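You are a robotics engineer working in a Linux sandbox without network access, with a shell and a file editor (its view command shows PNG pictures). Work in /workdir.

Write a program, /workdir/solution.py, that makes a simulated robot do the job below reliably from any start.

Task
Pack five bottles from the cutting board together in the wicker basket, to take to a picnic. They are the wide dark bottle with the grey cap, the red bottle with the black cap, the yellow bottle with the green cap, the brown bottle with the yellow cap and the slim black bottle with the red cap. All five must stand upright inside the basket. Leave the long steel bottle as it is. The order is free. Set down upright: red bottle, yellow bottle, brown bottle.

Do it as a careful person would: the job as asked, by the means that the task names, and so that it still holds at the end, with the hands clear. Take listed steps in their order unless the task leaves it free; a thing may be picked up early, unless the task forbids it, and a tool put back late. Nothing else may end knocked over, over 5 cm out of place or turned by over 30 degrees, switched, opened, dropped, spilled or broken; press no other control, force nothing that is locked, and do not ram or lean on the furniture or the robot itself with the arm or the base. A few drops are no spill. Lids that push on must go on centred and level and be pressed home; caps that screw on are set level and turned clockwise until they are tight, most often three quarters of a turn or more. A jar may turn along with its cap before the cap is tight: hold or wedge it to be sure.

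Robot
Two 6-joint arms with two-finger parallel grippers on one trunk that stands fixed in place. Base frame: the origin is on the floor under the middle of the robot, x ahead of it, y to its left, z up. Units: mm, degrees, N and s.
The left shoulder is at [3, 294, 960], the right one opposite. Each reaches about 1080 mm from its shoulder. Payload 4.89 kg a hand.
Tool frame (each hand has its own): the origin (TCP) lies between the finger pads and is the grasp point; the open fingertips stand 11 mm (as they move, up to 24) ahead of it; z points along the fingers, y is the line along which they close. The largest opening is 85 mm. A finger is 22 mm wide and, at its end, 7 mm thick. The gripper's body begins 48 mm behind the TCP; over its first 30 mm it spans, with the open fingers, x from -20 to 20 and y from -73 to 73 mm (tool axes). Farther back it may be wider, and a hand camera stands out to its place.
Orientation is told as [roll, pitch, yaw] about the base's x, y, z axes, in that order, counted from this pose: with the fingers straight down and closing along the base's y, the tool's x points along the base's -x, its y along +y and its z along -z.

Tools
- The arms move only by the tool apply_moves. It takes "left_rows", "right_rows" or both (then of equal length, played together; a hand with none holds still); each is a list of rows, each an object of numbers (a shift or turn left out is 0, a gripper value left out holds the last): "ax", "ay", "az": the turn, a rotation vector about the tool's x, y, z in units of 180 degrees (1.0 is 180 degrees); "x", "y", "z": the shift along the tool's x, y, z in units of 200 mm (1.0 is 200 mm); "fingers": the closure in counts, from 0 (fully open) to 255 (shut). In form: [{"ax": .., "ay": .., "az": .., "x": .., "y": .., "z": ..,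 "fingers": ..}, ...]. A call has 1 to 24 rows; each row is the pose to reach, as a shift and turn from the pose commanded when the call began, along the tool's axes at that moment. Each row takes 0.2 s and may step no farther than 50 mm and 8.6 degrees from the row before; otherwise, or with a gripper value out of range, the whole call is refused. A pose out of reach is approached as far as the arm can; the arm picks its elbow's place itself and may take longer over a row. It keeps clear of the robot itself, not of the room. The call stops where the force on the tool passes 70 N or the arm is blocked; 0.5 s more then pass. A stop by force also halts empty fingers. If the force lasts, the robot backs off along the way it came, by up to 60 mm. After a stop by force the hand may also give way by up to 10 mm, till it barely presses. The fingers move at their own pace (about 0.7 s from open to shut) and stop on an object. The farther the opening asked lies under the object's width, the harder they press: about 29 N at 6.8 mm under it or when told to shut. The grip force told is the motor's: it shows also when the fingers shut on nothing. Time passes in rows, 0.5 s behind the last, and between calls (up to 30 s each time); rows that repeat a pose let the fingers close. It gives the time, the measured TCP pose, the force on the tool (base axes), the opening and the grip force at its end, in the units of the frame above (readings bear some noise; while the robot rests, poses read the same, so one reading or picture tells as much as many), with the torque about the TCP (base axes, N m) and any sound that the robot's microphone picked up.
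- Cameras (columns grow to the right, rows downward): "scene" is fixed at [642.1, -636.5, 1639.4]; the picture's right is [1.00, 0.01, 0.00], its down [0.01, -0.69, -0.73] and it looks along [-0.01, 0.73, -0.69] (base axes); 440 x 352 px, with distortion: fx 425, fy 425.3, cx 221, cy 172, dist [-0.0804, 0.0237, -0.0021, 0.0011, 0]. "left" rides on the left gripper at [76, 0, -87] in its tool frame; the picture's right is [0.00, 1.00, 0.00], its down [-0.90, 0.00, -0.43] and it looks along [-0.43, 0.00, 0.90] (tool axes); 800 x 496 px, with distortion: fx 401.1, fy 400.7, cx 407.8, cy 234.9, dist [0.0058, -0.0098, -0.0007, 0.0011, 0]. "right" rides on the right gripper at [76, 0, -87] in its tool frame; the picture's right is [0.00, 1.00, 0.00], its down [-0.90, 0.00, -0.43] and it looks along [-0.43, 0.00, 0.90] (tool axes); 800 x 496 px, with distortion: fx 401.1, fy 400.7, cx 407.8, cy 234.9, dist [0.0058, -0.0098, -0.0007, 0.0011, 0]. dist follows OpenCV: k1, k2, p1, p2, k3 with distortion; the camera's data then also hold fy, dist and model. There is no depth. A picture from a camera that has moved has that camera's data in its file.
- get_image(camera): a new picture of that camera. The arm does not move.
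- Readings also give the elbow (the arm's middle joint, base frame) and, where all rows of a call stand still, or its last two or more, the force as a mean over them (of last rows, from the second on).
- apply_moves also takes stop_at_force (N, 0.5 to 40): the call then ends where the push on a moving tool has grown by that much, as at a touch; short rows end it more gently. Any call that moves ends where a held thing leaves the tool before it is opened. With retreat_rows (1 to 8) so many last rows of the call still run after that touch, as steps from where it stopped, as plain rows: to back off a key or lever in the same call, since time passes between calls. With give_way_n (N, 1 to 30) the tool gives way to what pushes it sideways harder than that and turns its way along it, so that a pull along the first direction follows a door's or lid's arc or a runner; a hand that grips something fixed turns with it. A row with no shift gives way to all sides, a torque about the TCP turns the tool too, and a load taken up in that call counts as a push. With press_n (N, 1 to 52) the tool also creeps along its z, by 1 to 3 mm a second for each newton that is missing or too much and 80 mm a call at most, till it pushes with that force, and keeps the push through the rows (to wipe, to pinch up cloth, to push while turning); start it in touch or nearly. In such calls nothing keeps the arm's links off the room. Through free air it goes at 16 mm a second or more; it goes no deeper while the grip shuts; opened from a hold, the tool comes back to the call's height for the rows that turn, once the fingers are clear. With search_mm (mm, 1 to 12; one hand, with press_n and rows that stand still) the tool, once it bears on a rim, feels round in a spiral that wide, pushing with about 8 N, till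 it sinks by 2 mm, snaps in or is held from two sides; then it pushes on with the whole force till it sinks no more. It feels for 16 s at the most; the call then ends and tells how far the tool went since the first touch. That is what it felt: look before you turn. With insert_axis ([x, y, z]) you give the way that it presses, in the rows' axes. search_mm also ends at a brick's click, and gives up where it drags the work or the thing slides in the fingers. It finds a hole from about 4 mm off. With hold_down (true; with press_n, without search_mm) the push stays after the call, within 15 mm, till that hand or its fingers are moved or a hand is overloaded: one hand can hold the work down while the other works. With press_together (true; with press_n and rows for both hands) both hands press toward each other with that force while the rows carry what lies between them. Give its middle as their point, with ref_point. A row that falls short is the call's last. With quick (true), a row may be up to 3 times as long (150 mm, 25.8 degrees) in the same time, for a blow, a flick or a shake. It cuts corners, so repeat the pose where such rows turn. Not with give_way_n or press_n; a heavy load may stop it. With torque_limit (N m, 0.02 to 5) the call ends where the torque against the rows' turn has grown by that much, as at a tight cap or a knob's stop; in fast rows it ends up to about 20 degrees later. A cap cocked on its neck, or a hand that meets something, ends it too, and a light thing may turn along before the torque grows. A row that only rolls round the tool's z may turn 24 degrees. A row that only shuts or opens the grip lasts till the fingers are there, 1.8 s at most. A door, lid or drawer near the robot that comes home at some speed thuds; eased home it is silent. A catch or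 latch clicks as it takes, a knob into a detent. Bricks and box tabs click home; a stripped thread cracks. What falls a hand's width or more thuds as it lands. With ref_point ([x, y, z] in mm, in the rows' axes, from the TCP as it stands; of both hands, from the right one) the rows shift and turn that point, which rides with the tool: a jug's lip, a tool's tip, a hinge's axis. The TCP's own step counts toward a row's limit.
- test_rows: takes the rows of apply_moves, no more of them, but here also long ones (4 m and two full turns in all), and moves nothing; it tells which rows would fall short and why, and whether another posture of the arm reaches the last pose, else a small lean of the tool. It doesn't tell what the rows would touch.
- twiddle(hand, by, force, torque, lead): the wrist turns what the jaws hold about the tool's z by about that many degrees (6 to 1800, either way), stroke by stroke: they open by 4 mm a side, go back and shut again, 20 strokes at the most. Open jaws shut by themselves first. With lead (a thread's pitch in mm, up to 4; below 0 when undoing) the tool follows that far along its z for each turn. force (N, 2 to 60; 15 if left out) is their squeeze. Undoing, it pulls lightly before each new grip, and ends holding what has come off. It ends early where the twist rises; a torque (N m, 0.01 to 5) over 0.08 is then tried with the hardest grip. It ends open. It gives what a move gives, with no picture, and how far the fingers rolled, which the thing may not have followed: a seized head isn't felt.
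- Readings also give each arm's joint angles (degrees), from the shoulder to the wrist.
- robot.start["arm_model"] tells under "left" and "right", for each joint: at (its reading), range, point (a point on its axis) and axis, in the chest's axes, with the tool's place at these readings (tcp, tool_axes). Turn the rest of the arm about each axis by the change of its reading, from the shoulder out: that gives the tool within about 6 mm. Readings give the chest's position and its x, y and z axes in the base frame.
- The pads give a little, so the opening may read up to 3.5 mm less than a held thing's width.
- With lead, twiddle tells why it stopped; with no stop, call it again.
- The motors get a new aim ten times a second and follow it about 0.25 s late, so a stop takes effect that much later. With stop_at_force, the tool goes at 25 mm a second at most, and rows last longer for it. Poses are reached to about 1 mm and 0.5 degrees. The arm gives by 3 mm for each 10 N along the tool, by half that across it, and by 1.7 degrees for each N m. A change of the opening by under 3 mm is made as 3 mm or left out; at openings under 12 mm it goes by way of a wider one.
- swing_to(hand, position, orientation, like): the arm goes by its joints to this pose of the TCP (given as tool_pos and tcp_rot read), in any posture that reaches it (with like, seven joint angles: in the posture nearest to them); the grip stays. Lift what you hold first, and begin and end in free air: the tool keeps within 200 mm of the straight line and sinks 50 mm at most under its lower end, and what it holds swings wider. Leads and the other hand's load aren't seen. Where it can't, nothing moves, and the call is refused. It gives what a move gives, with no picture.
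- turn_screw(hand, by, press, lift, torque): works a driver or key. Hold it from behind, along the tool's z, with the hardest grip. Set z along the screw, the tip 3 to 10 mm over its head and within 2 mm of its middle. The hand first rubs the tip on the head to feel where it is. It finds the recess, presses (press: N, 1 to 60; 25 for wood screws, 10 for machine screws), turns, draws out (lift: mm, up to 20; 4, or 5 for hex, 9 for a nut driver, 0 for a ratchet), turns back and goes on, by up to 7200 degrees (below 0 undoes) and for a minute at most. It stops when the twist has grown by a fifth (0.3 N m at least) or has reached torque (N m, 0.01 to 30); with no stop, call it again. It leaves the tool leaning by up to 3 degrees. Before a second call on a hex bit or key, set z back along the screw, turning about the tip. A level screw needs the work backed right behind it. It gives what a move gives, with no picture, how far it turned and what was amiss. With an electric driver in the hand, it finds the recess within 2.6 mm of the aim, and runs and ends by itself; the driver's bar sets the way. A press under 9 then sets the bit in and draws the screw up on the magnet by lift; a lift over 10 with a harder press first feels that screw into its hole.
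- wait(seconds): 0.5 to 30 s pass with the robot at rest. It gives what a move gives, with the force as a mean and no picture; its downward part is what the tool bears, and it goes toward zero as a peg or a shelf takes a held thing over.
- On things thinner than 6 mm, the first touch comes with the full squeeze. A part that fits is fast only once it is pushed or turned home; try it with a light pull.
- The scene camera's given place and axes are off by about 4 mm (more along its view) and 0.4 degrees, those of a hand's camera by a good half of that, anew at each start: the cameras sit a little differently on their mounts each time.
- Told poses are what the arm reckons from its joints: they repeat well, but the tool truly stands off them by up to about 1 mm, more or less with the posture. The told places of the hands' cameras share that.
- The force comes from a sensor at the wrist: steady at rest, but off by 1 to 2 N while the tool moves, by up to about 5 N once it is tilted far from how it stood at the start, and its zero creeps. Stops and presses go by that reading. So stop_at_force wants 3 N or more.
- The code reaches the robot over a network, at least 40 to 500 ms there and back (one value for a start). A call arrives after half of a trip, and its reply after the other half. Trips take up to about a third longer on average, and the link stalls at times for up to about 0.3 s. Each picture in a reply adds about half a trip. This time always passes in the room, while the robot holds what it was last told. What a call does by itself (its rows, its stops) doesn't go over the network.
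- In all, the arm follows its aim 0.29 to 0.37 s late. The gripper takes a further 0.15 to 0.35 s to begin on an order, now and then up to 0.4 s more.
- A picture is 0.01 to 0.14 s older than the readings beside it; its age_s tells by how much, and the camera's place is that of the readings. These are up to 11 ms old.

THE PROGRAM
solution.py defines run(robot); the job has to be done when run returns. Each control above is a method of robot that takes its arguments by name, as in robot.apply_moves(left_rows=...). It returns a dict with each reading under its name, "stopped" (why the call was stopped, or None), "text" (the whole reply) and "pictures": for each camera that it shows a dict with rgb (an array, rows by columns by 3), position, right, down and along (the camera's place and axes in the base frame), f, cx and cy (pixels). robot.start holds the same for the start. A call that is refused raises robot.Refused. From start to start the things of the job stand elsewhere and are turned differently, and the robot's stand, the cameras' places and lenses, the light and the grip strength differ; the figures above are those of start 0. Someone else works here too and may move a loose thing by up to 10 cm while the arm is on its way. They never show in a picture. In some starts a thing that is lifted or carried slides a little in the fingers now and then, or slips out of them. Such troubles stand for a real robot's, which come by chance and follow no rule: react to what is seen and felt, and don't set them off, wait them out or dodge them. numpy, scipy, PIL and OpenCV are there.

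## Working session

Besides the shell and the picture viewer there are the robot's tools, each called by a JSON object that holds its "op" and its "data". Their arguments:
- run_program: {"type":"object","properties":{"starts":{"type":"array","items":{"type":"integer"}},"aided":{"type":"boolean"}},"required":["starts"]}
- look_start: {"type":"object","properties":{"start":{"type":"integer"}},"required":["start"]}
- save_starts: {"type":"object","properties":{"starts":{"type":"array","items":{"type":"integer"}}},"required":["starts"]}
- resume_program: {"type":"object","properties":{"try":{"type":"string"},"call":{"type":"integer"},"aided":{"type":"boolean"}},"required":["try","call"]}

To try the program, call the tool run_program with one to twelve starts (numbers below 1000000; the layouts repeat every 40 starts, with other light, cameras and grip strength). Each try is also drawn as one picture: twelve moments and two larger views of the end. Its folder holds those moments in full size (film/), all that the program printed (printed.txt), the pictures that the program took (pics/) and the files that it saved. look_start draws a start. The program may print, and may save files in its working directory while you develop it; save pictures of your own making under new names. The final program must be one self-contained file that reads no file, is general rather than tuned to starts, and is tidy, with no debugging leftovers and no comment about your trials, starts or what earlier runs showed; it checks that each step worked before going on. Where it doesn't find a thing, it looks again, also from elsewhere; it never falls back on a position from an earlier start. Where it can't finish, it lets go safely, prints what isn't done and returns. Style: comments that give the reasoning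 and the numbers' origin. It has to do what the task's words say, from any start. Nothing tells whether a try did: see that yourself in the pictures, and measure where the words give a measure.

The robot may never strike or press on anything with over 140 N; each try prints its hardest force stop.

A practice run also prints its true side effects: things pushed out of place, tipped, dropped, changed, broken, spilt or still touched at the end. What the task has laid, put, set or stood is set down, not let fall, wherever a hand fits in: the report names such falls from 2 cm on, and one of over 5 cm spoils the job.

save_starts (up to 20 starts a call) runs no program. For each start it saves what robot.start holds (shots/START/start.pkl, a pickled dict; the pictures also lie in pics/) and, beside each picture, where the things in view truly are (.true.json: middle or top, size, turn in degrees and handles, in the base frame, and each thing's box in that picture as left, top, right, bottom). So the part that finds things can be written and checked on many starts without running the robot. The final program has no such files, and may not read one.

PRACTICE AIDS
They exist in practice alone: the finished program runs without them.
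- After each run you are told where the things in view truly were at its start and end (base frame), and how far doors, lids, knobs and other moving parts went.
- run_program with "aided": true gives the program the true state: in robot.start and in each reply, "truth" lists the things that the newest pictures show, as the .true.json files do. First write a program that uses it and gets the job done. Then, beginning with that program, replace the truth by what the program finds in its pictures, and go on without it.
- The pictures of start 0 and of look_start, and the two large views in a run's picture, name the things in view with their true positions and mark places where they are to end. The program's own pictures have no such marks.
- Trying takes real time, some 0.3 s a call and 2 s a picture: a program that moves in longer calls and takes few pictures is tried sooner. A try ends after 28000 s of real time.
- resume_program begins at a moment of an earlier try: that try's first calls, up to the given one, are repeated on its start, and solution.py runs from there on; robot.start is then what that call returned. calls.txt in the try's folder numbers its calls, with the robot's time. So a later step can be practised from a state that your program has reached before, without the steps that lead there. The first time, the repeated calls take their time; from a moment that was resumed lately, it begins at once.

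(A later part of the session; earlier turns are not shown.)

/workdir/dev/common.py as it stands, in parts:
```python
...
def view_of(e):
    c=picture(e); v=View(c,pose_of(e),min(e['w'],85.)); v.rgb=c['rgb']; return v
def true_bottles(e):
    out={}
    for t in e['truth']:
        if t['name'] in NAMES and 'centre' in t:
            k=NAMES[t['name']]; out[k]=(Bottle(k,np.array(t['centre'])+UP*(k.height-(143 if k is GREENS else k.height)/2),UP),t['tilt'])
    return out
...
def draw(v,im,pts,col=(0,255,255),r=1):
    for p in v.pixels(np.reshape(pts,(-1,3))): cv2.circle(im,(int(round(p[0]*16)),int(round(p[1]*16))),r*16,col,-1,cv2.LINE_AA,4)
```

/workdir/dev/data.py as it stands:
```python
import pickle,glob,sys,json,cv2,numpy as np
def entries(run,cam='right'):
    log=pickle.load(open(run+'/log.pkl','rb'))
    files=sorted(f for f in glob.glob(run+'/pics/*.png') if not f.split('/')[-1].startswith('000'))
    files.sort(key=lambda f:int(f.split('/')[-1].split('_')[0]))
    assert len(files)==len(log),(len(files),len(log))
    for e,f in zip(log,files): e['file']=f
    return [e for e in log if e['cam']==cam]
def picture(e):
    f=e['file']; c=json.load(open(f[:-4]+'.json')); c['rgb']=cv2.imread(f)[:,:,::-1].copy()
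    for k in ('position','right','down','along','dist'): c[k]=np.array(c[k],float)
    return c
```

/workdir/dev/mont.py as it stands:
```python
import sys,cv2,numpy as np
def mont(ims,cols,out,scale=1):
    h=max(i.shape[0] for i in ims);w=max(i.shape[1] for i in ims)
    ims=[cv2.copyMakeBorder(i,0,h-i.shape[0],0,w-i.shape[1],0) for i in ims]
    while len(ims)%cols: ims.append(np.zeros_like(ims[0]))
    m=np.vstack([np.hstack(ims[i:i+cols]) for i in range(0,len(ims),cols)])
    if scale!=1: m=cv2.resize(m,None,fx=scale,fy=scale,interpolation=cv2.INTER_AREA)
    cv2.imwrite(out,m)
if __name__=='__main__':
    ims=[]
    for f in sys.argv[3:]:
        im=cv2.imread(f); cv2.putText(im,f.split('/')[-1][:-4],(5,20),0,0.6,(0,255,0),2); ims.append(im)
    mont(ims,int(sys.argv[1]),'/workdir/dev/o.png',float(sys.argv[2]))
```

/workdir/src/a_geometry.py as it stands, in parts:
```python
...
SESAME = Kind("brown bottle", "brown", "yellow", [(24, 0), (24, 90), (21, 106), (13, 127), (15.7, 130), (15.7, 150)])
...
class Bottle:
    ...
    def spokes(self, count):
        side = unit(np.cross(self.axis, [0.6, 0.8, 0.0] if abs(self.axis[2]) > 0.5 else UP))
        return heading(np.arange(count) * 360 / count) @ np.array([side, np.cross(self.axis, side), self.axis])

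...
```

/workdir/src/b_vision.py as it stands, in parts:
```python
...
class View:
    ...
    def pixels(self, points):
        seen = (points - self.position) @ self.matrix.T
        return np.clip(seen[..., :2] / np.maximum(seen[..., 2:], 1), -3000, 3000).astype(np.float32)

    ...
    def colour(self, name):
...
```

{"op": "run_program", "data": {"starts": [50,51,52,53,54,55,56,57,58,59,80,81], "aided": true}}

```text
start 50: the program ran to its end; ended at 59 s after 28 calls; force stops 0; side effects: lemon juice bottle was dropped, not set down; lemon juice bottle was let fall 12 cm into its place; picture: runs/010_start50/film.png
truly, at the start (base frame, mm): greens bottle middle [817.0, -120.0, 1005.0], turned -160.0 degrees; woven basket top [680.0, -40.0, 939.0], turned -90.0 degrees; hot sauce bottle middle [829.0, 172.0, 1009.0], turned -121.0 degrees; lemon juice bottle middle [669.0, 189.0, 1004.0], turned 96.0 degrees; sesame oil bottle middle [857.0, 64.0, 1009.0], turned 116.0 degrees; soy sauce bottle middle [751.0, 154.0, 1024.0], turned -99.0 degrees; woven basket middle [680.0, -40.0, 984.0], turned -90.0 degrees; greens bottle cap middle [817.0, -120.0, 1072.0], turned -160.0 degrees; freezer door middle [475.0, 594.0, 1319.0], turned to 0.0 degrees (shut 0.0, open 115.0); sweetener box middle [614.0, -545.0, 992.0], turned -98.0 degrees; cutting board middle [810.0, 42.0, 926.0], turned -90.0 degrees
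truly, at the end (base frame, mm): greens bottle middle [817.0, -120.0, 1005.0], turned -160.0 degrees; woven basket top [680.0, -41.0, 939.0], turned -90.0 degrees; hot sauce bottle middle [829.0, 172.0, 1009.0], turned -121.0 degrees; lemon juice bottle middle [701.0, 87.0, 1004.0], turned 93.0 degrees; sesame oil bottle middle [857.0, 64.0, 1009.0], turned 116.0 degrees; soy sauce bottle middle [751.0, 154.0, 1024.0], turned -99.0 degrees; greens bottle cap middle [817.0, -120.0, 1072.0], turned -160.0 degrees; freezer door middle [475.0, 594.0, 1319.0], turned to 0.0 degrees (shut 0.0, open 115.0); woven basket middle [680.0, -41.0, 984.0], turned -90.0 degrees
truly, parts that move: freezer door turns from 0 (shut) to 115 (open) degrees: 0 at the start, 0 to 0 on the way, 0 at the end
dropped yellow bottle after 0 at -30 call 28 [('lemon juice bottle', [701.0, 87.0, 1004.0], 0)]

start 51: the program ran to its end; ended at 113 s after 46 calls; force stops 0; side effects: lemon juice bottle tipped; lemon juice bottle was dropped, not set down; lemon juice bottle was let fall 14 cm into its place; picture: runs/010_start51/film.png
truly, at the start (base frame, mm): greens bottle middle [847.0, -101.0, 1005.0], turned -113.0 degrees; hot sauce bottle middle [822.0, 204.0, 1009.0], turned -9.0 degrees; lemon juice bottle middle [635.0, 103.0, 1004.0], turned -88.0 degrees; sesame oil bottle middle [659.0, 212.0, 1009.0], turned 163.0 degrees; soy sauce bottle middle [849.0, 111.0, 1024.0], turned 18.0 degrees; freezer door middle [475.0, 594.0, 1319.0], turned to 0.0 degrees (shut 0.0, open 115.0); woven basket middle [680.0, -40.0, 984.0], turned -90.0 degrees
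truly, at the end (base frame, mm): greens bottle middle [658.0, -73.0, 1011.0], turned -113.0 degrees; hot sauce bottle middle [822.0, 204.0, 1009.0], turned -9.0 degrees; lemon juice bottle middle [734.0, 153.0, 959.0], turned -24.0 degrees; sesame oil bottle middle [659.0, 212.0, 1009.0], turned 163.0 degrees; soy sauce bottle middle [849.0, 111.0, 1024.0], turned 18.0 degrees; greens bottle cap middle [658.0, -73.0, 1078.0], turned -113.0 degrees; freezer door middle [475.0, 594.0, 1319.0], turned to 0.0 degrees (shut 0.0, open 115.0); woven basket middle [680.0, -40.0, 984.0], turned -90.0 degrees
truly, parts that move: freezer door turns from 0 (shut) to 115 (open) degrees: 0 at the start, 0 to 0 on the way, 0 at the end; faucet spout turns from 0 (shut) to 95 (open) degrees: 0 at the start, 0 to 0 on the way, 0 at the end; faucet lever turns from 0 (shut) to 32 (open) degrees: -0 at the start, -0 to -0 on the way, -0 at the end
dropped yellow bottle after 1 at -12 call 46 [('lemon juice bottle', [734.0, 153.0, 959.0], 90)]

start 52: the program ran to its end; ended at 122 s after 46 calls; force stops 0; side effects: greens tipped; steel bottle was pushed out of place; greens was dropped, not set down; picture: runs/010_start52/film.png
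truly, at the start (base frame, mm): greens bottle middle [884.0, -200.0, 1005.0], turned 6.0 degrees; woven basket top [730.0, -140.0, 939.0], turned -90.0 degrees; hot sauce bottle middle [695.0, 10.0, 1009.0], turned -90.0 degrees; lemon juice bottle middle [698.0, 110.0, 1004.0], turned 3.0 degrees; sesame oil bottle middle [862.0, -13.0, 1009.0], turned -159.0 degrees; soy sauce bottle middle [941.0, 117.0, 1023.0], turned -4.0 degrees; freezer door middle [525.0, 494.0, 1319.0], turned to 0.0 degrees (shut 0.0, open 115.0); woven basket middle [730.0, -140.0, 984.0], turned -90.0 degrees; greens bottle cap middle [884.0, -200.0, 1072.0], turned 6.0 degrees
truly, at the end (base frame, mm): greens bottle middle [945.0, -391.0, 777.0], turned -142.0 degrees; woven basket top [730.0, -140.0, 939.0], turned -90.0 degrees; hot sauce bottle middle [695.0, 10.0, 1009.0], turned -90.0 degrees; lemon juice bottle middle [698.0, 110.0, 1004.0], turned 3.0 degrees; sesame oil bottle middle [694.0, -142.0, 1014.0], turned -169.0 degrees; soy sauce bottle middle [941.0, 117.0, 1023.0], turned -4.0 degrees; freezer door middle [525.0, 494.0, 1319.0], turned to 0.0 degrees (shut 0.0, open 115.0); woven basket middle [730.0, -140.0, 984.0], turned -90.0 degrees
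truly, parts that move: freezer door turns from 0 (shut) to 115 (open) degrees: 0 at the start, 0 to 0 on the way, 0 at the end; faucet spout turns from 0 (shut) to 95 (open) degrees: 0 at the start, 0 to 0 on the way, 0 at the end; faucet lever turns from 0 (shut) to 32 (open) degrees: -0 at the start, -0 to -0 on the way, -0 at the end; disposal switch turns from 0 (shut) to 44 (open) degrees: -0 at the start, -0 to -0 on the way, -0 at the end
dropped wide dark bottle after 1 at -15 call 46 [('greens bottle', [945.0, -391.0, 777.0], 108)]

start 53: the program ran to its end; ended at 209 s after 76 calls; force stops 0; side effects: lemon juice bottle was dropped, not set down; lemon juice bottle was let fall 12 cm into its place; picture: runs/010_start53/film.png
truly, at the start (base frame, mm): greens bottle middle [840.0, -70.0, 1005.0], turned 113.0 degrees; woven basket top [680.0, -40.0, 939.0], turned -90.0 degrees; hot sauce bottle middle [641.0, 211.0, 1009.0], turned -83.0 degrees; lemon juice bottle middle [842.0, 167.0, 1004.0], turned -135.0 degrees; sesame oil bottle middle [735.0, 185.0, 1009.0], turned -90.0 degrees; soy sauce bottle middle [837.0, 47.0, 1024.0], turned -167.0 degrees; woven basket middle [680.0, -40.0, 984.0], turned -90.0 degrees; greens bottle cap middle [841.0, -70.0, 1072.0], turned 113.0 degrees; freezer door middle [475.0, 594.0, 1319.0], turned to 0.0 degrees (shut 0.0, open 115.0); sweetener box middle [614.0, -545.0, 992.0], turned -98.0 degrees
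truly, at the end (base frame, mm): greens bottle middle [703.0, -4.0, 1011.0], turned 114.0 degrees; woven basket top [679.0, -40.0, 939.0], turned -90.0 degrees; hot sauce bottle middle [641.0, 211.0, 1009.0], turned -83.0 degrees; lemon juice bottle middle [786.0, -71.0, 1005.0], turned -116.0 degrees; sesame oil bottle middle [647.0, -40.0, 1014.0], turned -131.0 degrees; soy sauce bottle middle [837.0, 47.0, 1024.0], turned -167.0 degrees; greens bottle cap middle [703.0, -4.0, 1078.0], turned 114.0 degrees; freezer door middle [475.0, 594.0, 1319.0], turned to 0.0 degrees (shut 0.0, open 115.0); woven basket middle [679.0, -40.0, 984.0], turned -90.0 degrees
truly, parts that move: freezer door turns from 0 (shut) to 115 (open) degrees: 0 at the start, 0 to 0 on the way, 0 at the end; faucet spout turns from 0 (shut) to 95 (open) degrees: 0 at the start, 0 to 0 on the way, 0 at the end; faucet lever turns from 0 (shut) to 32 (open) degrees: -0 at the start, -0 to -0 on the way, -0 at the end
  slip call 14 h 31 depth -132 r 24.0
Trying again: the brown bottle slipped out of the fingers.
dropped yellow bottle after 2 at -25 call 76 [('lemon juice bottle', [786.0, -71.0, 1005.0], 31)]

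start 54: the program ran to its end; ended at 161 s after 66 calls; force stops 0; side effects: none; picture: runs/010_start54/film.png
truly, at the start (base frame, mm): greens bottle middle [837.0, -86.0, 1005.0], turned 100.0 degrees; woven basket top [680.0, -90.0, 939.0], turned -90.0 degrees; hot sauce bottle middle [815.0, 137.0, 1009.0], turned 109.0 degrees; lemon juice bottle middle [654.0, 123.0, 1004.0], turned -100.0 degrees; sesame oil bottle middle [737.0, 155.0, 1009.0], turned 99.0 degrees; soy sauce bottle middle [813.0, 24.0, 1024.0], turned 28.0 degrees; sweetener box middle [614.0, -595.0, 992.0], turned -98.0 degrees; kitchen timer dial middle [452.0, -910.0, 953.0], turned to 0.0 degrees (shut 0.0, open 330.0); freezer door middle [475.0, 544.0, 1319.0], turned to 0.0 degrees (shut 0.0, open 115.0); pasta server middle [704.0, -744.0, 996.0], turned -88.0 degrees
truly, at the end (base frame, mm): greens bottle middle [656.0, -135.0, 1011.0], turned 111.0 degrees; hot sauce bottle middle [815.0, 137.0, 1009.0], turned 109.0 degrees; lemon juice bottle middle [709.0, -34.0, 1009.0], turned -101.0 degrees; sesame oil bottle middle [737.0, 155.0, 1009.0], turned 99.0 degrees; soy sauce bottle middle [655.0, -41.0, 1029.0], turned 11.0 degrees; greens bottle cap middle [656.0, -135.0, 1078.0], turned 111.0 degrees; freezer door middle [475.0, 544.0, 1319.0], turned to 0.0 degrees (shut 0.0, open 115.0); woven basket middle [680.0, -94.0, 984.0], turned -89.0 degrees
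truly, parts that move: kitchen timer dial turns from 0 (shut) to 330 (open) degrees: 0 at the start, 0 to 0 on the way, 0 at the end; freezer door turns from 0 (shut) to 115 (open) degrees: 0 at the start, 0 to 0 on the way, 0 at the end; faucet spout turns from 0 (shut) to 95 (open) degrees: 0 at the start, 0 to 0 on the way, 0 at the end; faucet lever turns from 0 (shut) to 32 (open) degrees: -0 at the start, -0 to -0 on the way, -0 at the end; disposal switch turns from 0 (shut) to 44 (open) degrees: -0 at the start, -0 to -0 on the way, -0 at the end
dropped slim black bottle after 2 at 17 call 66 [('soy sauce bottle', [655.0, -41.0, 1029.0], 0)]

start 55: the program ran to its end; ended at 74 s after 28 calls; force stops 0; side effects: sesame oil bottle tipped; sesame oil bottle was dropped, not set down; sesame oil bottle was let fall 17 cm into its place; picture: runs/010_start55/film.png
truly, at the start (base frame, mm): greens bottle middle [842.0, 57.0, 1005.0], turned -159.0 degrees; woven basket top [680.0, -90.0, 939.0], turned -90.0 degrees; hot sauce bottle middle [645.0, 60.0, 1009.0], turned -90.0 degrees; lemon juice bottle middle [645.0, 166.0, 1004.0], turned 131.0 degrees; sesame oil bottle middle [735.0, 135.0, 1009.0], turned -90.0 degrees; soy sauce bottle middle [839.0, -70.0, 1024.0], turned -138.0 degrees; woven basket middle [680.0, -90.0, 984.0], turned -90.0 degrees; freezer door middle [475.0, 544.0, 1319.0], turned to 0.0 degrees (shut 0.0, open 115.0); greens bottle cap middle [843.0, 57.0, 1072.0], turned -159.0 degrees; cutting board middle [810.0, -8.0, 926.0], turned -90.0 degrees; sweetener box middle [614.0, -595.0, 992.0], turned -98.0 degrees
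truly, at the end (base frame, mm): greens bottle middle [838.0, 58.0, 1005.0], turned -159.0 degrees; woven basket top [680.0, -90.0, 939.0], turned -90.0 degrees; hot sauce bottle middle [645.0, 60.0, 1009.0], turned -90.0 degrees; lemon juice bottle middle [645.0, 166.0, 1004.0], turned 131.0 degrees; sesame oil bottle middle [781.0, 105.0, 958.0], turned 155.0 degrees; soy sauce bottle middle [839.0, -70.0, 1024.0], turned -138.0 degrees; freezer door middle [475.0, 544.0, 1319.0], turned to 0.0 degrees (shut 0.0, open 115.0); woven basket middle [680.0, -90.0, 984.0], turned -90.0 degrees
truly, parts that move: freezer door turns from 0 (shut) to 115 (open) degrees: 0 at the start, 0 to 0 on the way, 0 at the end; faucet spout turns from 0 (shut) to 95 (open) degrees: 0 at the start, 0 to 0 on the way, 0 at the end; faucet lever turns from 0 (shut) to 32 (open) degrees: -0 at the start, -0 to -0 on the way, -0 at the end
dropped brown bottle after 0 at -28 call 28 [('sesame oil bottle', [781.0, 105.0, 958.0], 90)]

start 56: the program ran to its end; ended at 125 s after 46 calls; force stops 0; side effects: lemon juice bottle tipped; lemon juice bottle was dropped, not set down; lemon juice bottle was let fall 16 cm into its place; picture: runs/010_start56/film.png
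truly, at the start (base frame, mm): greens bottle middle [828.0, -149.0, 1005.0], turned 174.0 degrees; woven basket top [680.0, -90.0, 939.0], turned -90.0 degrees; hot sauce bottle middle [645.0, 60.0, 1009.0], turned -90.0 degrees; lemon juice bottle middle [647.0, 125.0, 1004.0], turned 0.0 degrees; sesame oil bottle middle [778.0, 140.0, 1009.0], turned 144.0 degrees; soy sauce bottle middle [841.0, 21.0, 1024.0], turned 174.0 degrees; woven basket middle [680.0, -90.0, 984.0], turned -90.0 degrees; greens bottle cap middle [829.0, -149.0, 1072.0], turned 174.0 degrees; freezer door middle [475.0, 544.0, 1319.0], turned to 0.0 degrees (shut 0.0, open 115.0); cutting board middle [810.0, -8.0, 926.0], turned -90.0 degrees
truly, at the end (base frame, mm): greens bottle middle [654.0, -115.0, 1011.0], turned 174.0 degrees; hot sauce bottle middle [645.0, 60.0, 1009.0], turned -90.0 degrees; lemon juice bottle middle [732.0, 108.0, 959.0], turned 0.0 degrees; sesame oil bottle middle [778.0, 140.0, 1009.0], turned 144.0 degrees; soy sauce bottle middle [841.0, 21.0, 1024.0], turned 174.0 degrees; greens bottle cap middle [654.0, -115.0, 1078.0], turned 174.0 degrees; freezer door middle [475.0, 544.0, 1319.0], turned to 0.0 degrees (shut 0.0, open 115.0); woven basket middle [680.0, -90.0, 984.0], turned -90.0 degrees
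truly, parts that move: freezer door turns from 0 (shut) to 115 (open) degrees: 0 at the start, 0 to 0 on the way, 0 at the end; faucet spout turns from 0 (shut) to 95 (open) degrees: 0 at the start, 0 to 0 on the way, 0 at the end; faucet lever turns from 0 (shut) to 32 (open) degrees: -0 at the start, -0 to -0 on the way, -0 at the end
dropped yellow bottle after 1 at -30 call 46 [('lemon juice bottle', [732.0, 108.0, 959.0], 90)]

start 57: the program ran to its end; ended at 117 s after 46 calls; force stops 0; side effects: hot sauce bottle tipped; hot sauce bottle was dropped, not set down; hot sauce bottle was let fall 10 cm into its place; picture: runs/010_start57/film.png
truly, at the start (base frame, mm): greens bottle middle [890.0, -77.0, 1005.0], turned -156.0 degrees; woven basket top [748.0, -88.0, 939.0], turned 87.0 degrees; hot sauce bottle middle [823.0, 148.0, 1009.0], turned -87.0 degrees; lemon juice bottle middle [892.0, 91.0, 1004.0], turned -67.0 degrees; sesame oil bottle middle [685.0, 216.0, 1009.0], turned -6.0 degrees; soy sauce bottle middle [826.0, 219.0, 1024.0], turned 18.0 degrees; woven basket middle [748.0, -88.0, 984.0], turned 87.0 degrees; freezer door middle [525.0, 594.0, 1319.0], turned to 0.0 degrees (shut 0.0, open 115.0); greens bottle cap middle [890.0, -77.0, 1072.0], turned -156.0 degrees; sweetener box middle [664.0, -545.0, 992.0], turned -98.0 degrees
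truly, at the end (base frame, mm): greens bottle middle [890.0, -77.0, 1005.0], turned -156.0 degrees; woven basket top [748.0, -88.0, 939.0], turned 87.0 degrees; hot sauce bottle middle [790.0, 114.0, 956.0], turned -2.0 degrees; lemon juice bottle middle [774.0, -145.0, 1009.0], turned -27.0 degrees; sesame oil bottle middle [685.0, 216.0, 1009.0], turned -6.0 degrees; soy sauce bottle middle [826.0, 219.0, 1024.0], turned 18.0 degrees; greens bottle cap middle [890.0, -77.0, 1072.0], turned -156.0 degrees; freezer door middle [525.0, 594.0, 1319.0], turned to 0.0 degrees (shut 0.0, open 115.0); woven basket middle [748.0, -88.0, 984.0], turned 87.0 degrees
truly, parts that move: freezer door turns from 0 (shut) to 115 (open) degrees: 0 at the start, 0 to 0 on the way, 0 at the end; faucet spout turns from 0 (shut) to 95 (open) degrees: 0 at the start, 0 to 0 on the way, 0 at the end; faucet lever turns from 0 (shut) to 32 (open) degrees: -0 at the start, -0 to -0 on the way, -0 at the end
dropped red bottle after 1 at -7 call 46 [('hot sauce bottle', [790.0, 114.0, 956.0], 90)]

start 58: the program ran to its end; ended at 97 s after 27 calls; force stops 0; side effects: hot sauce bottle tipped; hot sauce bottle was dropped, not set down; hot sauce bottle was let fall 16 cm into its place; picture: runs/010_start58/film.png
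truly, at the start (base frame, mm): greens bottle middle [835.0, -203.0, 1005.0], turned -175.0 degrees; hot sauce bottle middle [679.0, 10.0, 1009.0], turned 154.0 degrees; lemon juice bottle middle [812.0, 52.0, 1004.0], turned 172.0 degrees; sesame oil bottle middle [735.0, 85.0, 1009.0], turned -90.0 degrees; soy sauce bottle middle [830.0, -33.0, 1024.0], turned 149.0 degrees; sweetener box middle [614.0, -645.0, 992.0], turned -98.0 degrees; freezer door middle [475.0, 494.0, 1319.0], turned to 0.0 degrees (shut 0.0, open 115.0); kitchen timer dial middle [452.0, -960.0, 953.0], turned to 0.0 degrees (shut 0.0, open 330.0); pasta server middle [704.0, -794.0, 996.0], turned -88.0 degrees; kitchen timer middle [452.0, -960.0, 927.0], turned -90.0 degrees; woven basket middle [680.0, -140.0, 984.0], turned -90.0 degrees
truly, at the end (base frame, mm): greens bottle middle [835.0, -203.0, 1005.0], turned -175.0 degrees; woven basket top [680.0, -140.0, 939.0], turned -90.0 degrees; hot sauce bottle middle [763.0, 55.0, 955.0], turned 153.0 degrees; lemon juice bottle middle [815.0, 52.0, 1004.0], turned 172.0 degrees; sesame oil bottle middle [731.0, 90.0, 1009.0], turned -93.0 degrees; soy sauce bottle middle [830.0, -33.0, 1024.0], turned 149.0 degrees; freezer door middle [475.0, 494.0, 1319.0], turned to 0.0 degrees (shut 0.0, open 115.0); greens bottle cap middle [836.0, -203.0, 1072.0], turned -175.0 degrees; woven basket middle [680.0, -140.0, 984.0], turned -90.0 degrees
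truly, parts that move: freezer door turns from 0 (shut) to 115 (open) degrees: 0 at the start, 0 to 0 on the way, 0 at the end; kitchen timer dial turns from 0 (shut) to 330 (open) degrees: 0 at the start, 0 to 0 on the way, 0 at the end; faucet spout turns from 0 (shut) to 95 (open) degrees: 0 at the start, 0 to 0 on the way, 0 at the end; faucet lever turns from 0 (shut) to 32 (open) degrees: -0 at the start, -0 to -0 on the way, -0 at the end
dropped red bottle after 0 at -18 call 27 [('hot sauce bottle', [763.0, 55.0, 955.0], 90)]

start 59: the program ran to its end; ended at 260 s after 93 calls; force stops 0; side effects: lemon juice bottle tipped; picture: runs/010_start59/film.png
truly, at the start (base frame, mm): greens bottle middle [845.0, -71.0, 1005.0], turned 95.0 degrees; woven basket top [680.0, -90.0, 939.0], turned -90.0 degrees; hot sauce bottle middle [729.0, 96.0, 1009.0], turned 86.0 degrees; lemon juice bottle middle [844.0, 154.0, 1004.0], turned -34.0 degrees; sesame oil bottle middle [633.0, 134.0, 1009.0], turned 179.0 degrees; soy sauce bottle middle [830.0, 21.0, 1024.0], turned -28.0 degrees; woven basket middle [680.0, -90.0, 984.0], turned -90.0 degrees; greens bottle cap middle [846.0, -71.0, 1072.0], turned 95.0 degrees; freezer door middle [475.0, 544.0, 1319.0], turned to 0.0 degrees (shut 0.0, open 115.0); cutting board middle [810.0, -8.0, 926.0], turned -90.0 degrees; sweetener box middle [614.0, -595.0, 992.0], turned -98.0 degrees
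truly, at the end (base frame, mm): greens bottle middle [701.0, -67.0, 1011.0], turned 75.0 degrees; woven basket top [679.0, -90.0, 939.0], turned -90.0 degrees; hot sauce bottle middle [642.0, -94.0, 1014.0], turned 67.0 degrees; lemon juice bottle middle [678.0, -157.0, 996.0], turned -76.0 degrees; sesame oil bottle middle [646.0, -31.0, 1014.0], turned -112.0 degrees; soy sauce bottle middle [830.0, 21.0, 1024.0], turned -28.0 degrees; greens bottle cap middle [702.0, -67.0, 1078.0], turned 75.0 degrees; freezer door middle [475.0, 544.0, 1319.0], turned to 0.0 degrees (shut 0.0, open 115.0); woven basket middle [680.0, -90.0, 984.0], turned -90.0 degrees
truly, parts that move: freezer door turns from 0 (shut) to 115 (open) degrees: 0 at the start, 0 to 0 on the way, 0 at the end; faucet spout turns from 0 (shut) to 95 (open) degrees: 0 at the start, 0 to 0 on the way, 0 at the end; faucet lever turns from 0 (shut) to 32 (open) degrees: -0 at the start, -0 to -0 on the way, -0 at the end
Trying again: the brown bottle is no longer where it was.
dropped yellow bottle after 3 at 11 call 93 [('lemon juice bottle', [678.0, -157.0, 996.0], 56)]

start 80: the program ran to its end; ended at 338 s after 116 calls; force stops 0; side effects: soy sauce bottle tipped; picture: runs/010_start80/film.png
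truly, at the start (base frame, mm): greens bottle middle [837.0, -164.0, 1005.0], turned 128.0 degrees; woven basket top [680.0, -140.0, 939.0], turned -90.0 degrees; hot sauce bottle middle [661.0, 85.0, 1009.0], turned -96.0 degrees; lemon juice bottle middle [732.0, 77.0, 1004.0], turned 173.0 degrees; sesame oil bottle middle [821.0, 17.0, 1009.0], turned -1.0 degrees; soy sauce bottle middle [897.0, 103.0, 1023.0], turned -96.0 degrees; freezer door middle [475.0, 494.0, 1319.0], turned to 0.0 degrees (shut 0.0, open 115.0); sweetener box middle [614.0, -645.0, 992.0], turned -98.0 degrees; dish soap trigger middle [512.0, -978.0, 1143.0], turned to -0.0 degrees (shut 0.0, open 22.0); lip balm pot middle [522.0, 346.0, 1573.0], turned -90.0 degrees; coffee scoop middle [586.0, 206.0, 1572.0], turned -124.0 degrees
truly, at the end (base frame, mm): greens bottle middle [698.0, -104.0, 1011.0], turned 108.0 degrees; hot sauce bottle middle [634.0, -120.0, 1016.0], turned -172.0 degrees; lemon juice bottle middle [646.0, -208.0, 1010.0], turned -141.0 degrees; sesame oil bottle middle [646.0, -72.0, 1015.0], turned 59.0 degrees; soy sauce bottle middle [672.0, -163.0, 1022.0], turned -31.0 degrees; freezer door middle [475.0, 494.0, 1319.0], turned to 0.0 degrees (shut 0.0, open 115.0); greens bottle cap middle [698.0, -104.0, 1078.0], turned 108.0 degrees; lip balm pot middle [522.0, 346.0, 1573.0], turned -90.0 degrees; coffee scoop middle [586.0, 206.0, 1572.0], turned -124.0 degrees; magnesium bottle cap middle [532.0, 373.0, 1599.0], turned -7.0 degrees; cinnamon bottle middle [560.0, 289.0, 1616.0], turned -110.0 degrees; woven basket middle [679.0, -141.0, 984.0], turned -90.0 degrees
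truly, parts that move: freezer door turns from 0 (shut) to 115 (open) degrees: 0 at the start, 0 to 0 on the way, 0 at the end; dish soap trigger turns from 0 (shut) to 22 (open) degrees: -0 at the start, -0 to -0 on the way, -0 at the end; faucet spout turns from 0 (shut) to 95 (open) degrees: 0 at the start, 0 to 0 on the way, 0 at the end; faucet lever turns from 0 (shut) to 32 (open) degrees: -0 at the start, -0 to -0 on the way, -0 at the end; microwave start key slides from 0 (shut) to 3 (open) mm: -0 at the start, -0 to -0 on the way, -0 at the end
  slip call 36 h 102 depth -61 r 37.0
Trying again: the wide dark bottle slipped out of the fingers.
dropped slim black bottle after 4 at 13 call 116 [('hot sauce bottle', [634.0, -120.0, 1016.0], 20), ('lemon juice bottle', [646.0, -208.0, 1010.0], 4), ('soy sauce bottle', [672.0, -163.0, 1022.0], 41)]

start 81: the program ran to its end; ended at 79 s after 26 calls; force stops 0; side effects: sesame oil bottle tipped; sesame oil bottle was dropped, not set down; sesame oil bottle was let fall 10 cm into its place; picture: runs/010_start81/film.png
truly, at the start (base frame, mm): greens bottle middle [834.0, 11.0, 1005.0], turned 33.0 degrees; hot sauce bottle middle [712.0, 96.0, 1009.0], turned -160.0 degrees; lemon juice bottle middle [645.0, 145.0, 1004.0], turned -90.0 degrees; sesame oil bottle middle [794.0, 114.0, 1009.0], turned 165.0 degrees; soy sauce bottle middle [879.0, 124.0, 1023.0], turned 16.0 degrees; woven basket middle [680.0, -90.0, 984.0], turned -90.0 degrees; freezer door middle [475.0, 544.0, 1319.0], turned to 0.0 degrees (shut 0.0, open 115.0); greens bottle cap middle [835.0, 11.0, 1072.0], turned 33.0 degrees
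truly, at the end (base frame, mm): greens bottle middle [834.0, 11.0, 1005.0], turned 33.0 degrees; woven basket top [680.0, -90.0, 939.0], turned -90.0 degrees; hot sauce bottle middle [712.0, 96.0, 1009.0], turned -160.0 degrees; lemon juice bottle middle [645.0, 145.0, 1004.0], turned -90.0 degrees; sesame oil bottle middle [719.0, -90.0, 963.0], turned -174.0 degrees; soy sauce bottle middle [879.0, 124.0, 1023.0], turned 16.0 degrees; freezer door middle [475.0, 544.0, 1319.0], turned to 0.0 degrees (shut 0.0, open 115.0); greens bottle cap middle [835.0, 11.0, 1072.0], turned 33.0 degrees; woven basket middle [680.0, -90.0, 984.0], turned -90.0 degrees
truly, parts that move: freezer door turns from 0 (shut) to 115 (open) degrees: 0 at the start, 0 to 0 on the way, 0 at the end; disposal switch turns from 0 (shut) to 44 (open) degrees: -0 at the start, -0 to -0 on the way, -0 at the end; faucet lever turns from 0 (shut) to 32 (open) degrees: -0 at the start, -0 to -0 on the way, -0 at the end; faucet spout turns from 0 (shut) to 95 (open) degrees: 0 at the start, 0 to 0 on the way, 0 at the end
dropped brown bottle after 0 at 16 call 26 [('sesame oil bottle', [719.0, -90.0, 963.0], 90)]
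```

```bash
cd /workdir && grep -B14 -A12 "no longer" runs/010_start59/dev.log | cut -c1-190; python dev/mont.py 3 0.66 $(for s in 51 52 53 55 56 57 58 59 80 81; do ls runs/010_start$s/pics/*.png | sort -t/ -k4 -n | tail -4 | head -1; done) $(for s in 59 80; do ls runs/010_start$s/pics/*.png | sort -t/ -k4 -n | tail -1; done)
```

```text
    [5] picture 1
      rim score 0.65 seen 1.00
    [6] apply_moves t=10.8 p=[702.0, -257.8, 1390.0] o=[-0.2, 47.8, -110.2] w=85.3 F=[0.8, 0.8, -0.3] T=[-0.07, 0.09, 0.02]  
    [7] picture 2
      rim score 0.62 seen 1.00
< survey views 2 off 0.65 board [812.  -8.] basket err (array([0.5, 1.8]), np.float64(0.0)) wide[-1.   0.3] slim[-1.  -1.1] yellow[-0.1 -0.9] brown[-0.2 -0.4] red[ 0.2 -0.4]
> choose_step 
< choose_step red bottle cost 2.087 pick (-120, 10) drop (-130, 10) at [-4.9 37.7]
> pick 
    [8] apply_moves t=37.2 p=[722.2, 85.4, 1148.6] o=[0.2, 9.9, -120.0] w=55.1 F=[0.0, 0.1, 0.1] T=[-0.03, 0.01, 0.0]  
    [9] picture 3
      confirm slim black bottle True cap 0.75 body 1.00 seen 0.82 dist 194
      confirm yellow bottle None cap 0.53 body 1.00 seen 0.28 dist 197
      confirm brown bottle False cap 0.16 body 0.89 seen 1.00 dist 202
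! pick Setback('the brown bottle is no longer where it was')
    [10] apply_moves t=39.2 p=[722.3, 85.3, 1173.8] o=[0.2, 9.9, -120.0] w=55.1 F=[-0.1, 0.3, -0.3] T=[-0.04, 0.0, -0.01]  
> survey 
    [11] apply_moves t=43.3 p=[623.9, -189.2, 1389.4] o=[-0.2, 47.0, -129.9] w=85.3 F=[0.8, 0.7, -0.8] T=[-0.02, 0.05, -0.03]  
    [12] picture 4
      rim score 0.65 seen 1.00
      confirm wide dark bottle True cap 0.77 body 1.00 seen 1.00 dist 499
      confirm slim black bottle True cap 0.70 body 1.00 seen 1.00 dist 495
      confirm yellow bottle True cap 0.76 body 1.00 seen 1.00 dist 600
      confirm red bottle True cap 0.79 body 1.00 seen 1.00 dist 525
    [13] apply_moves t=45.7 p=[701.6, -257.4, 1389.6] o=[0.0, 48.0, -110.3] w=85.3 F=[1.1, 1.4, -0.9] T=[-0.05, 0.09, 0.02]  
    [14] picture 5
      rim score 0.63 seen 1.00
```

View /workdir/dev/o.png

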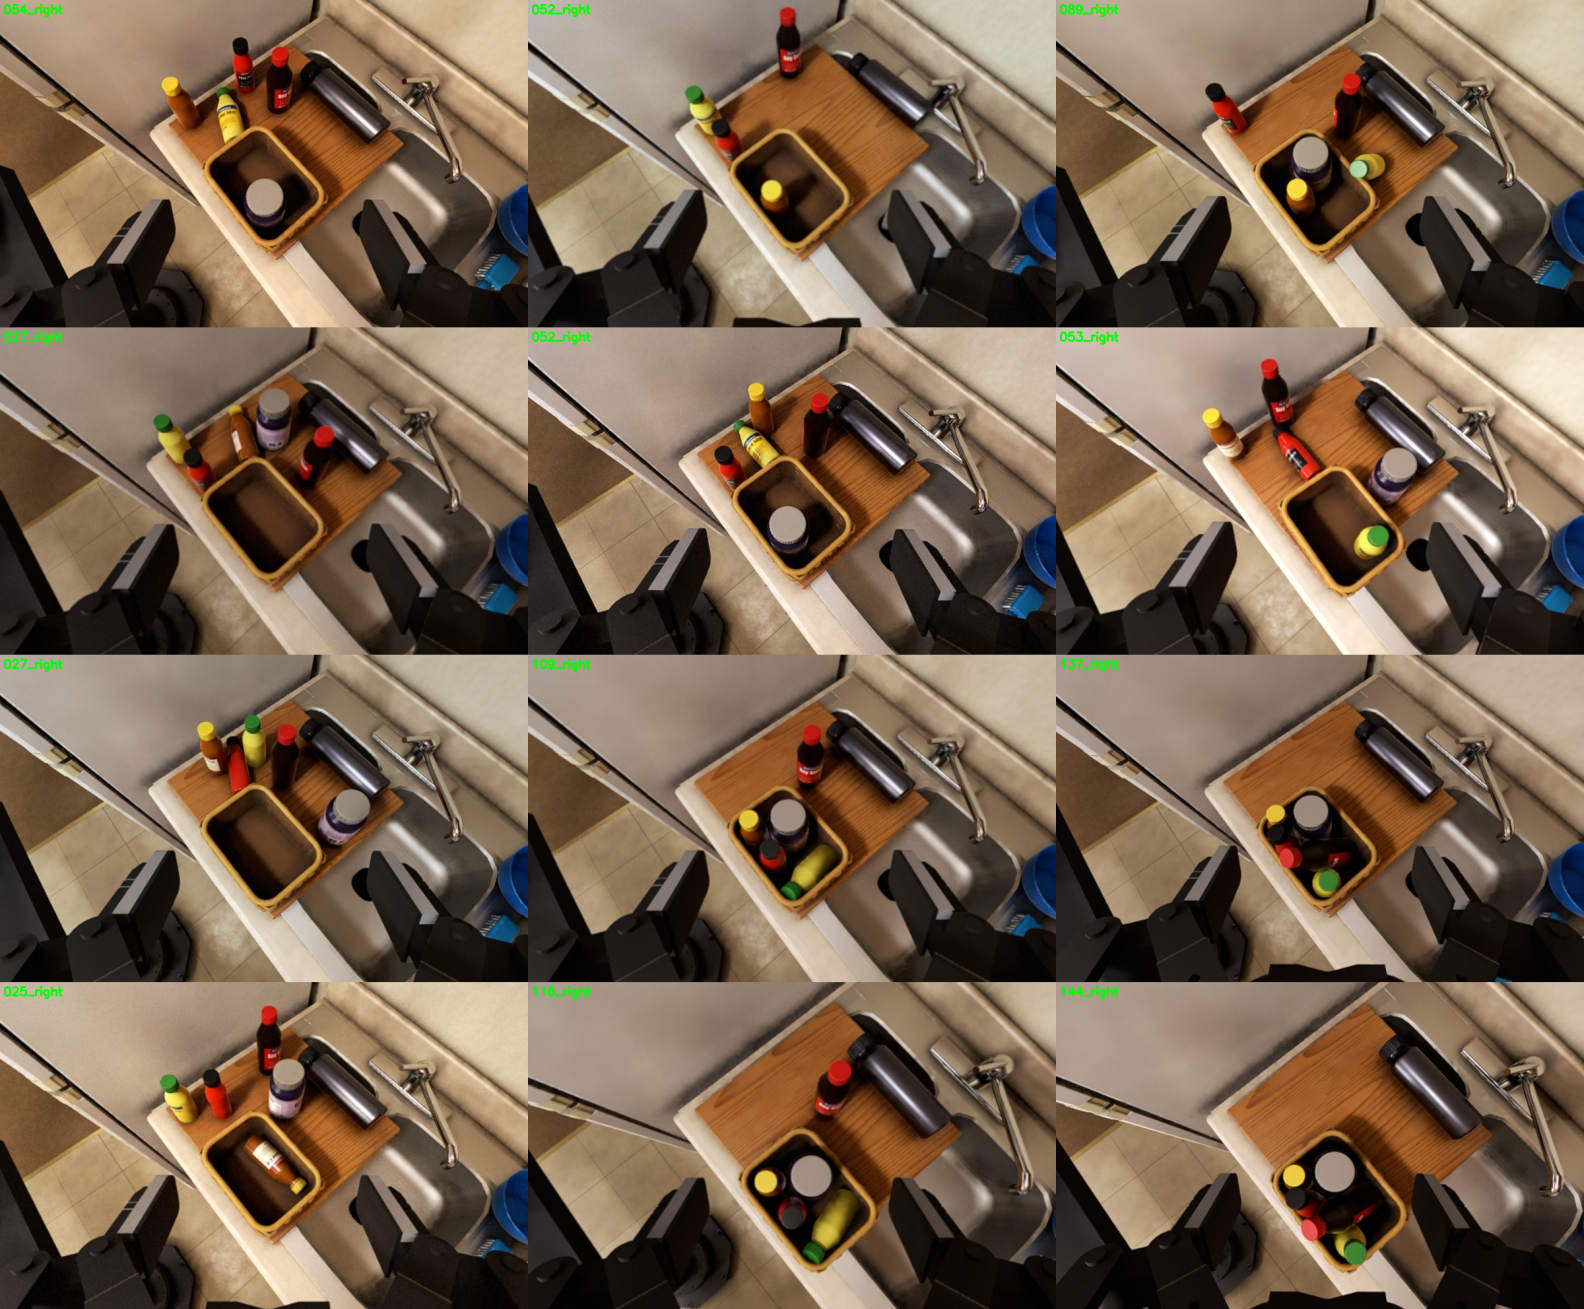

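```bash
cd /workdir && cat > dev/t1.py <<'E'
import sys; sys.path.insert(0,'dev')
from common import *
E=entries('runs/010_start59'); e=E[3]; v=view_of(e); im=v.rgb[:,:,::-1].copy()
b=true_bottles(e)[SESAME][0]; draw(v,im,b.top+b.kind.cap_radius*b.spokes(24))
p=v.pixels(b.top).astype(int); print(p,v.hsv[p[1],p[0]],v.rgb[p[1],p[0]])
cv2.imwrite('dev/o.png',np.hstack([im,cv2.cvtColor((v.colour('yellow')*255).astype(np.uint8),cv2.COLOR_GRAY2BGR)]))
E
python dev/t1.py
```

```text
[173 273] [46.08452     0.31418365  0.99993575] [255 236 175]
```

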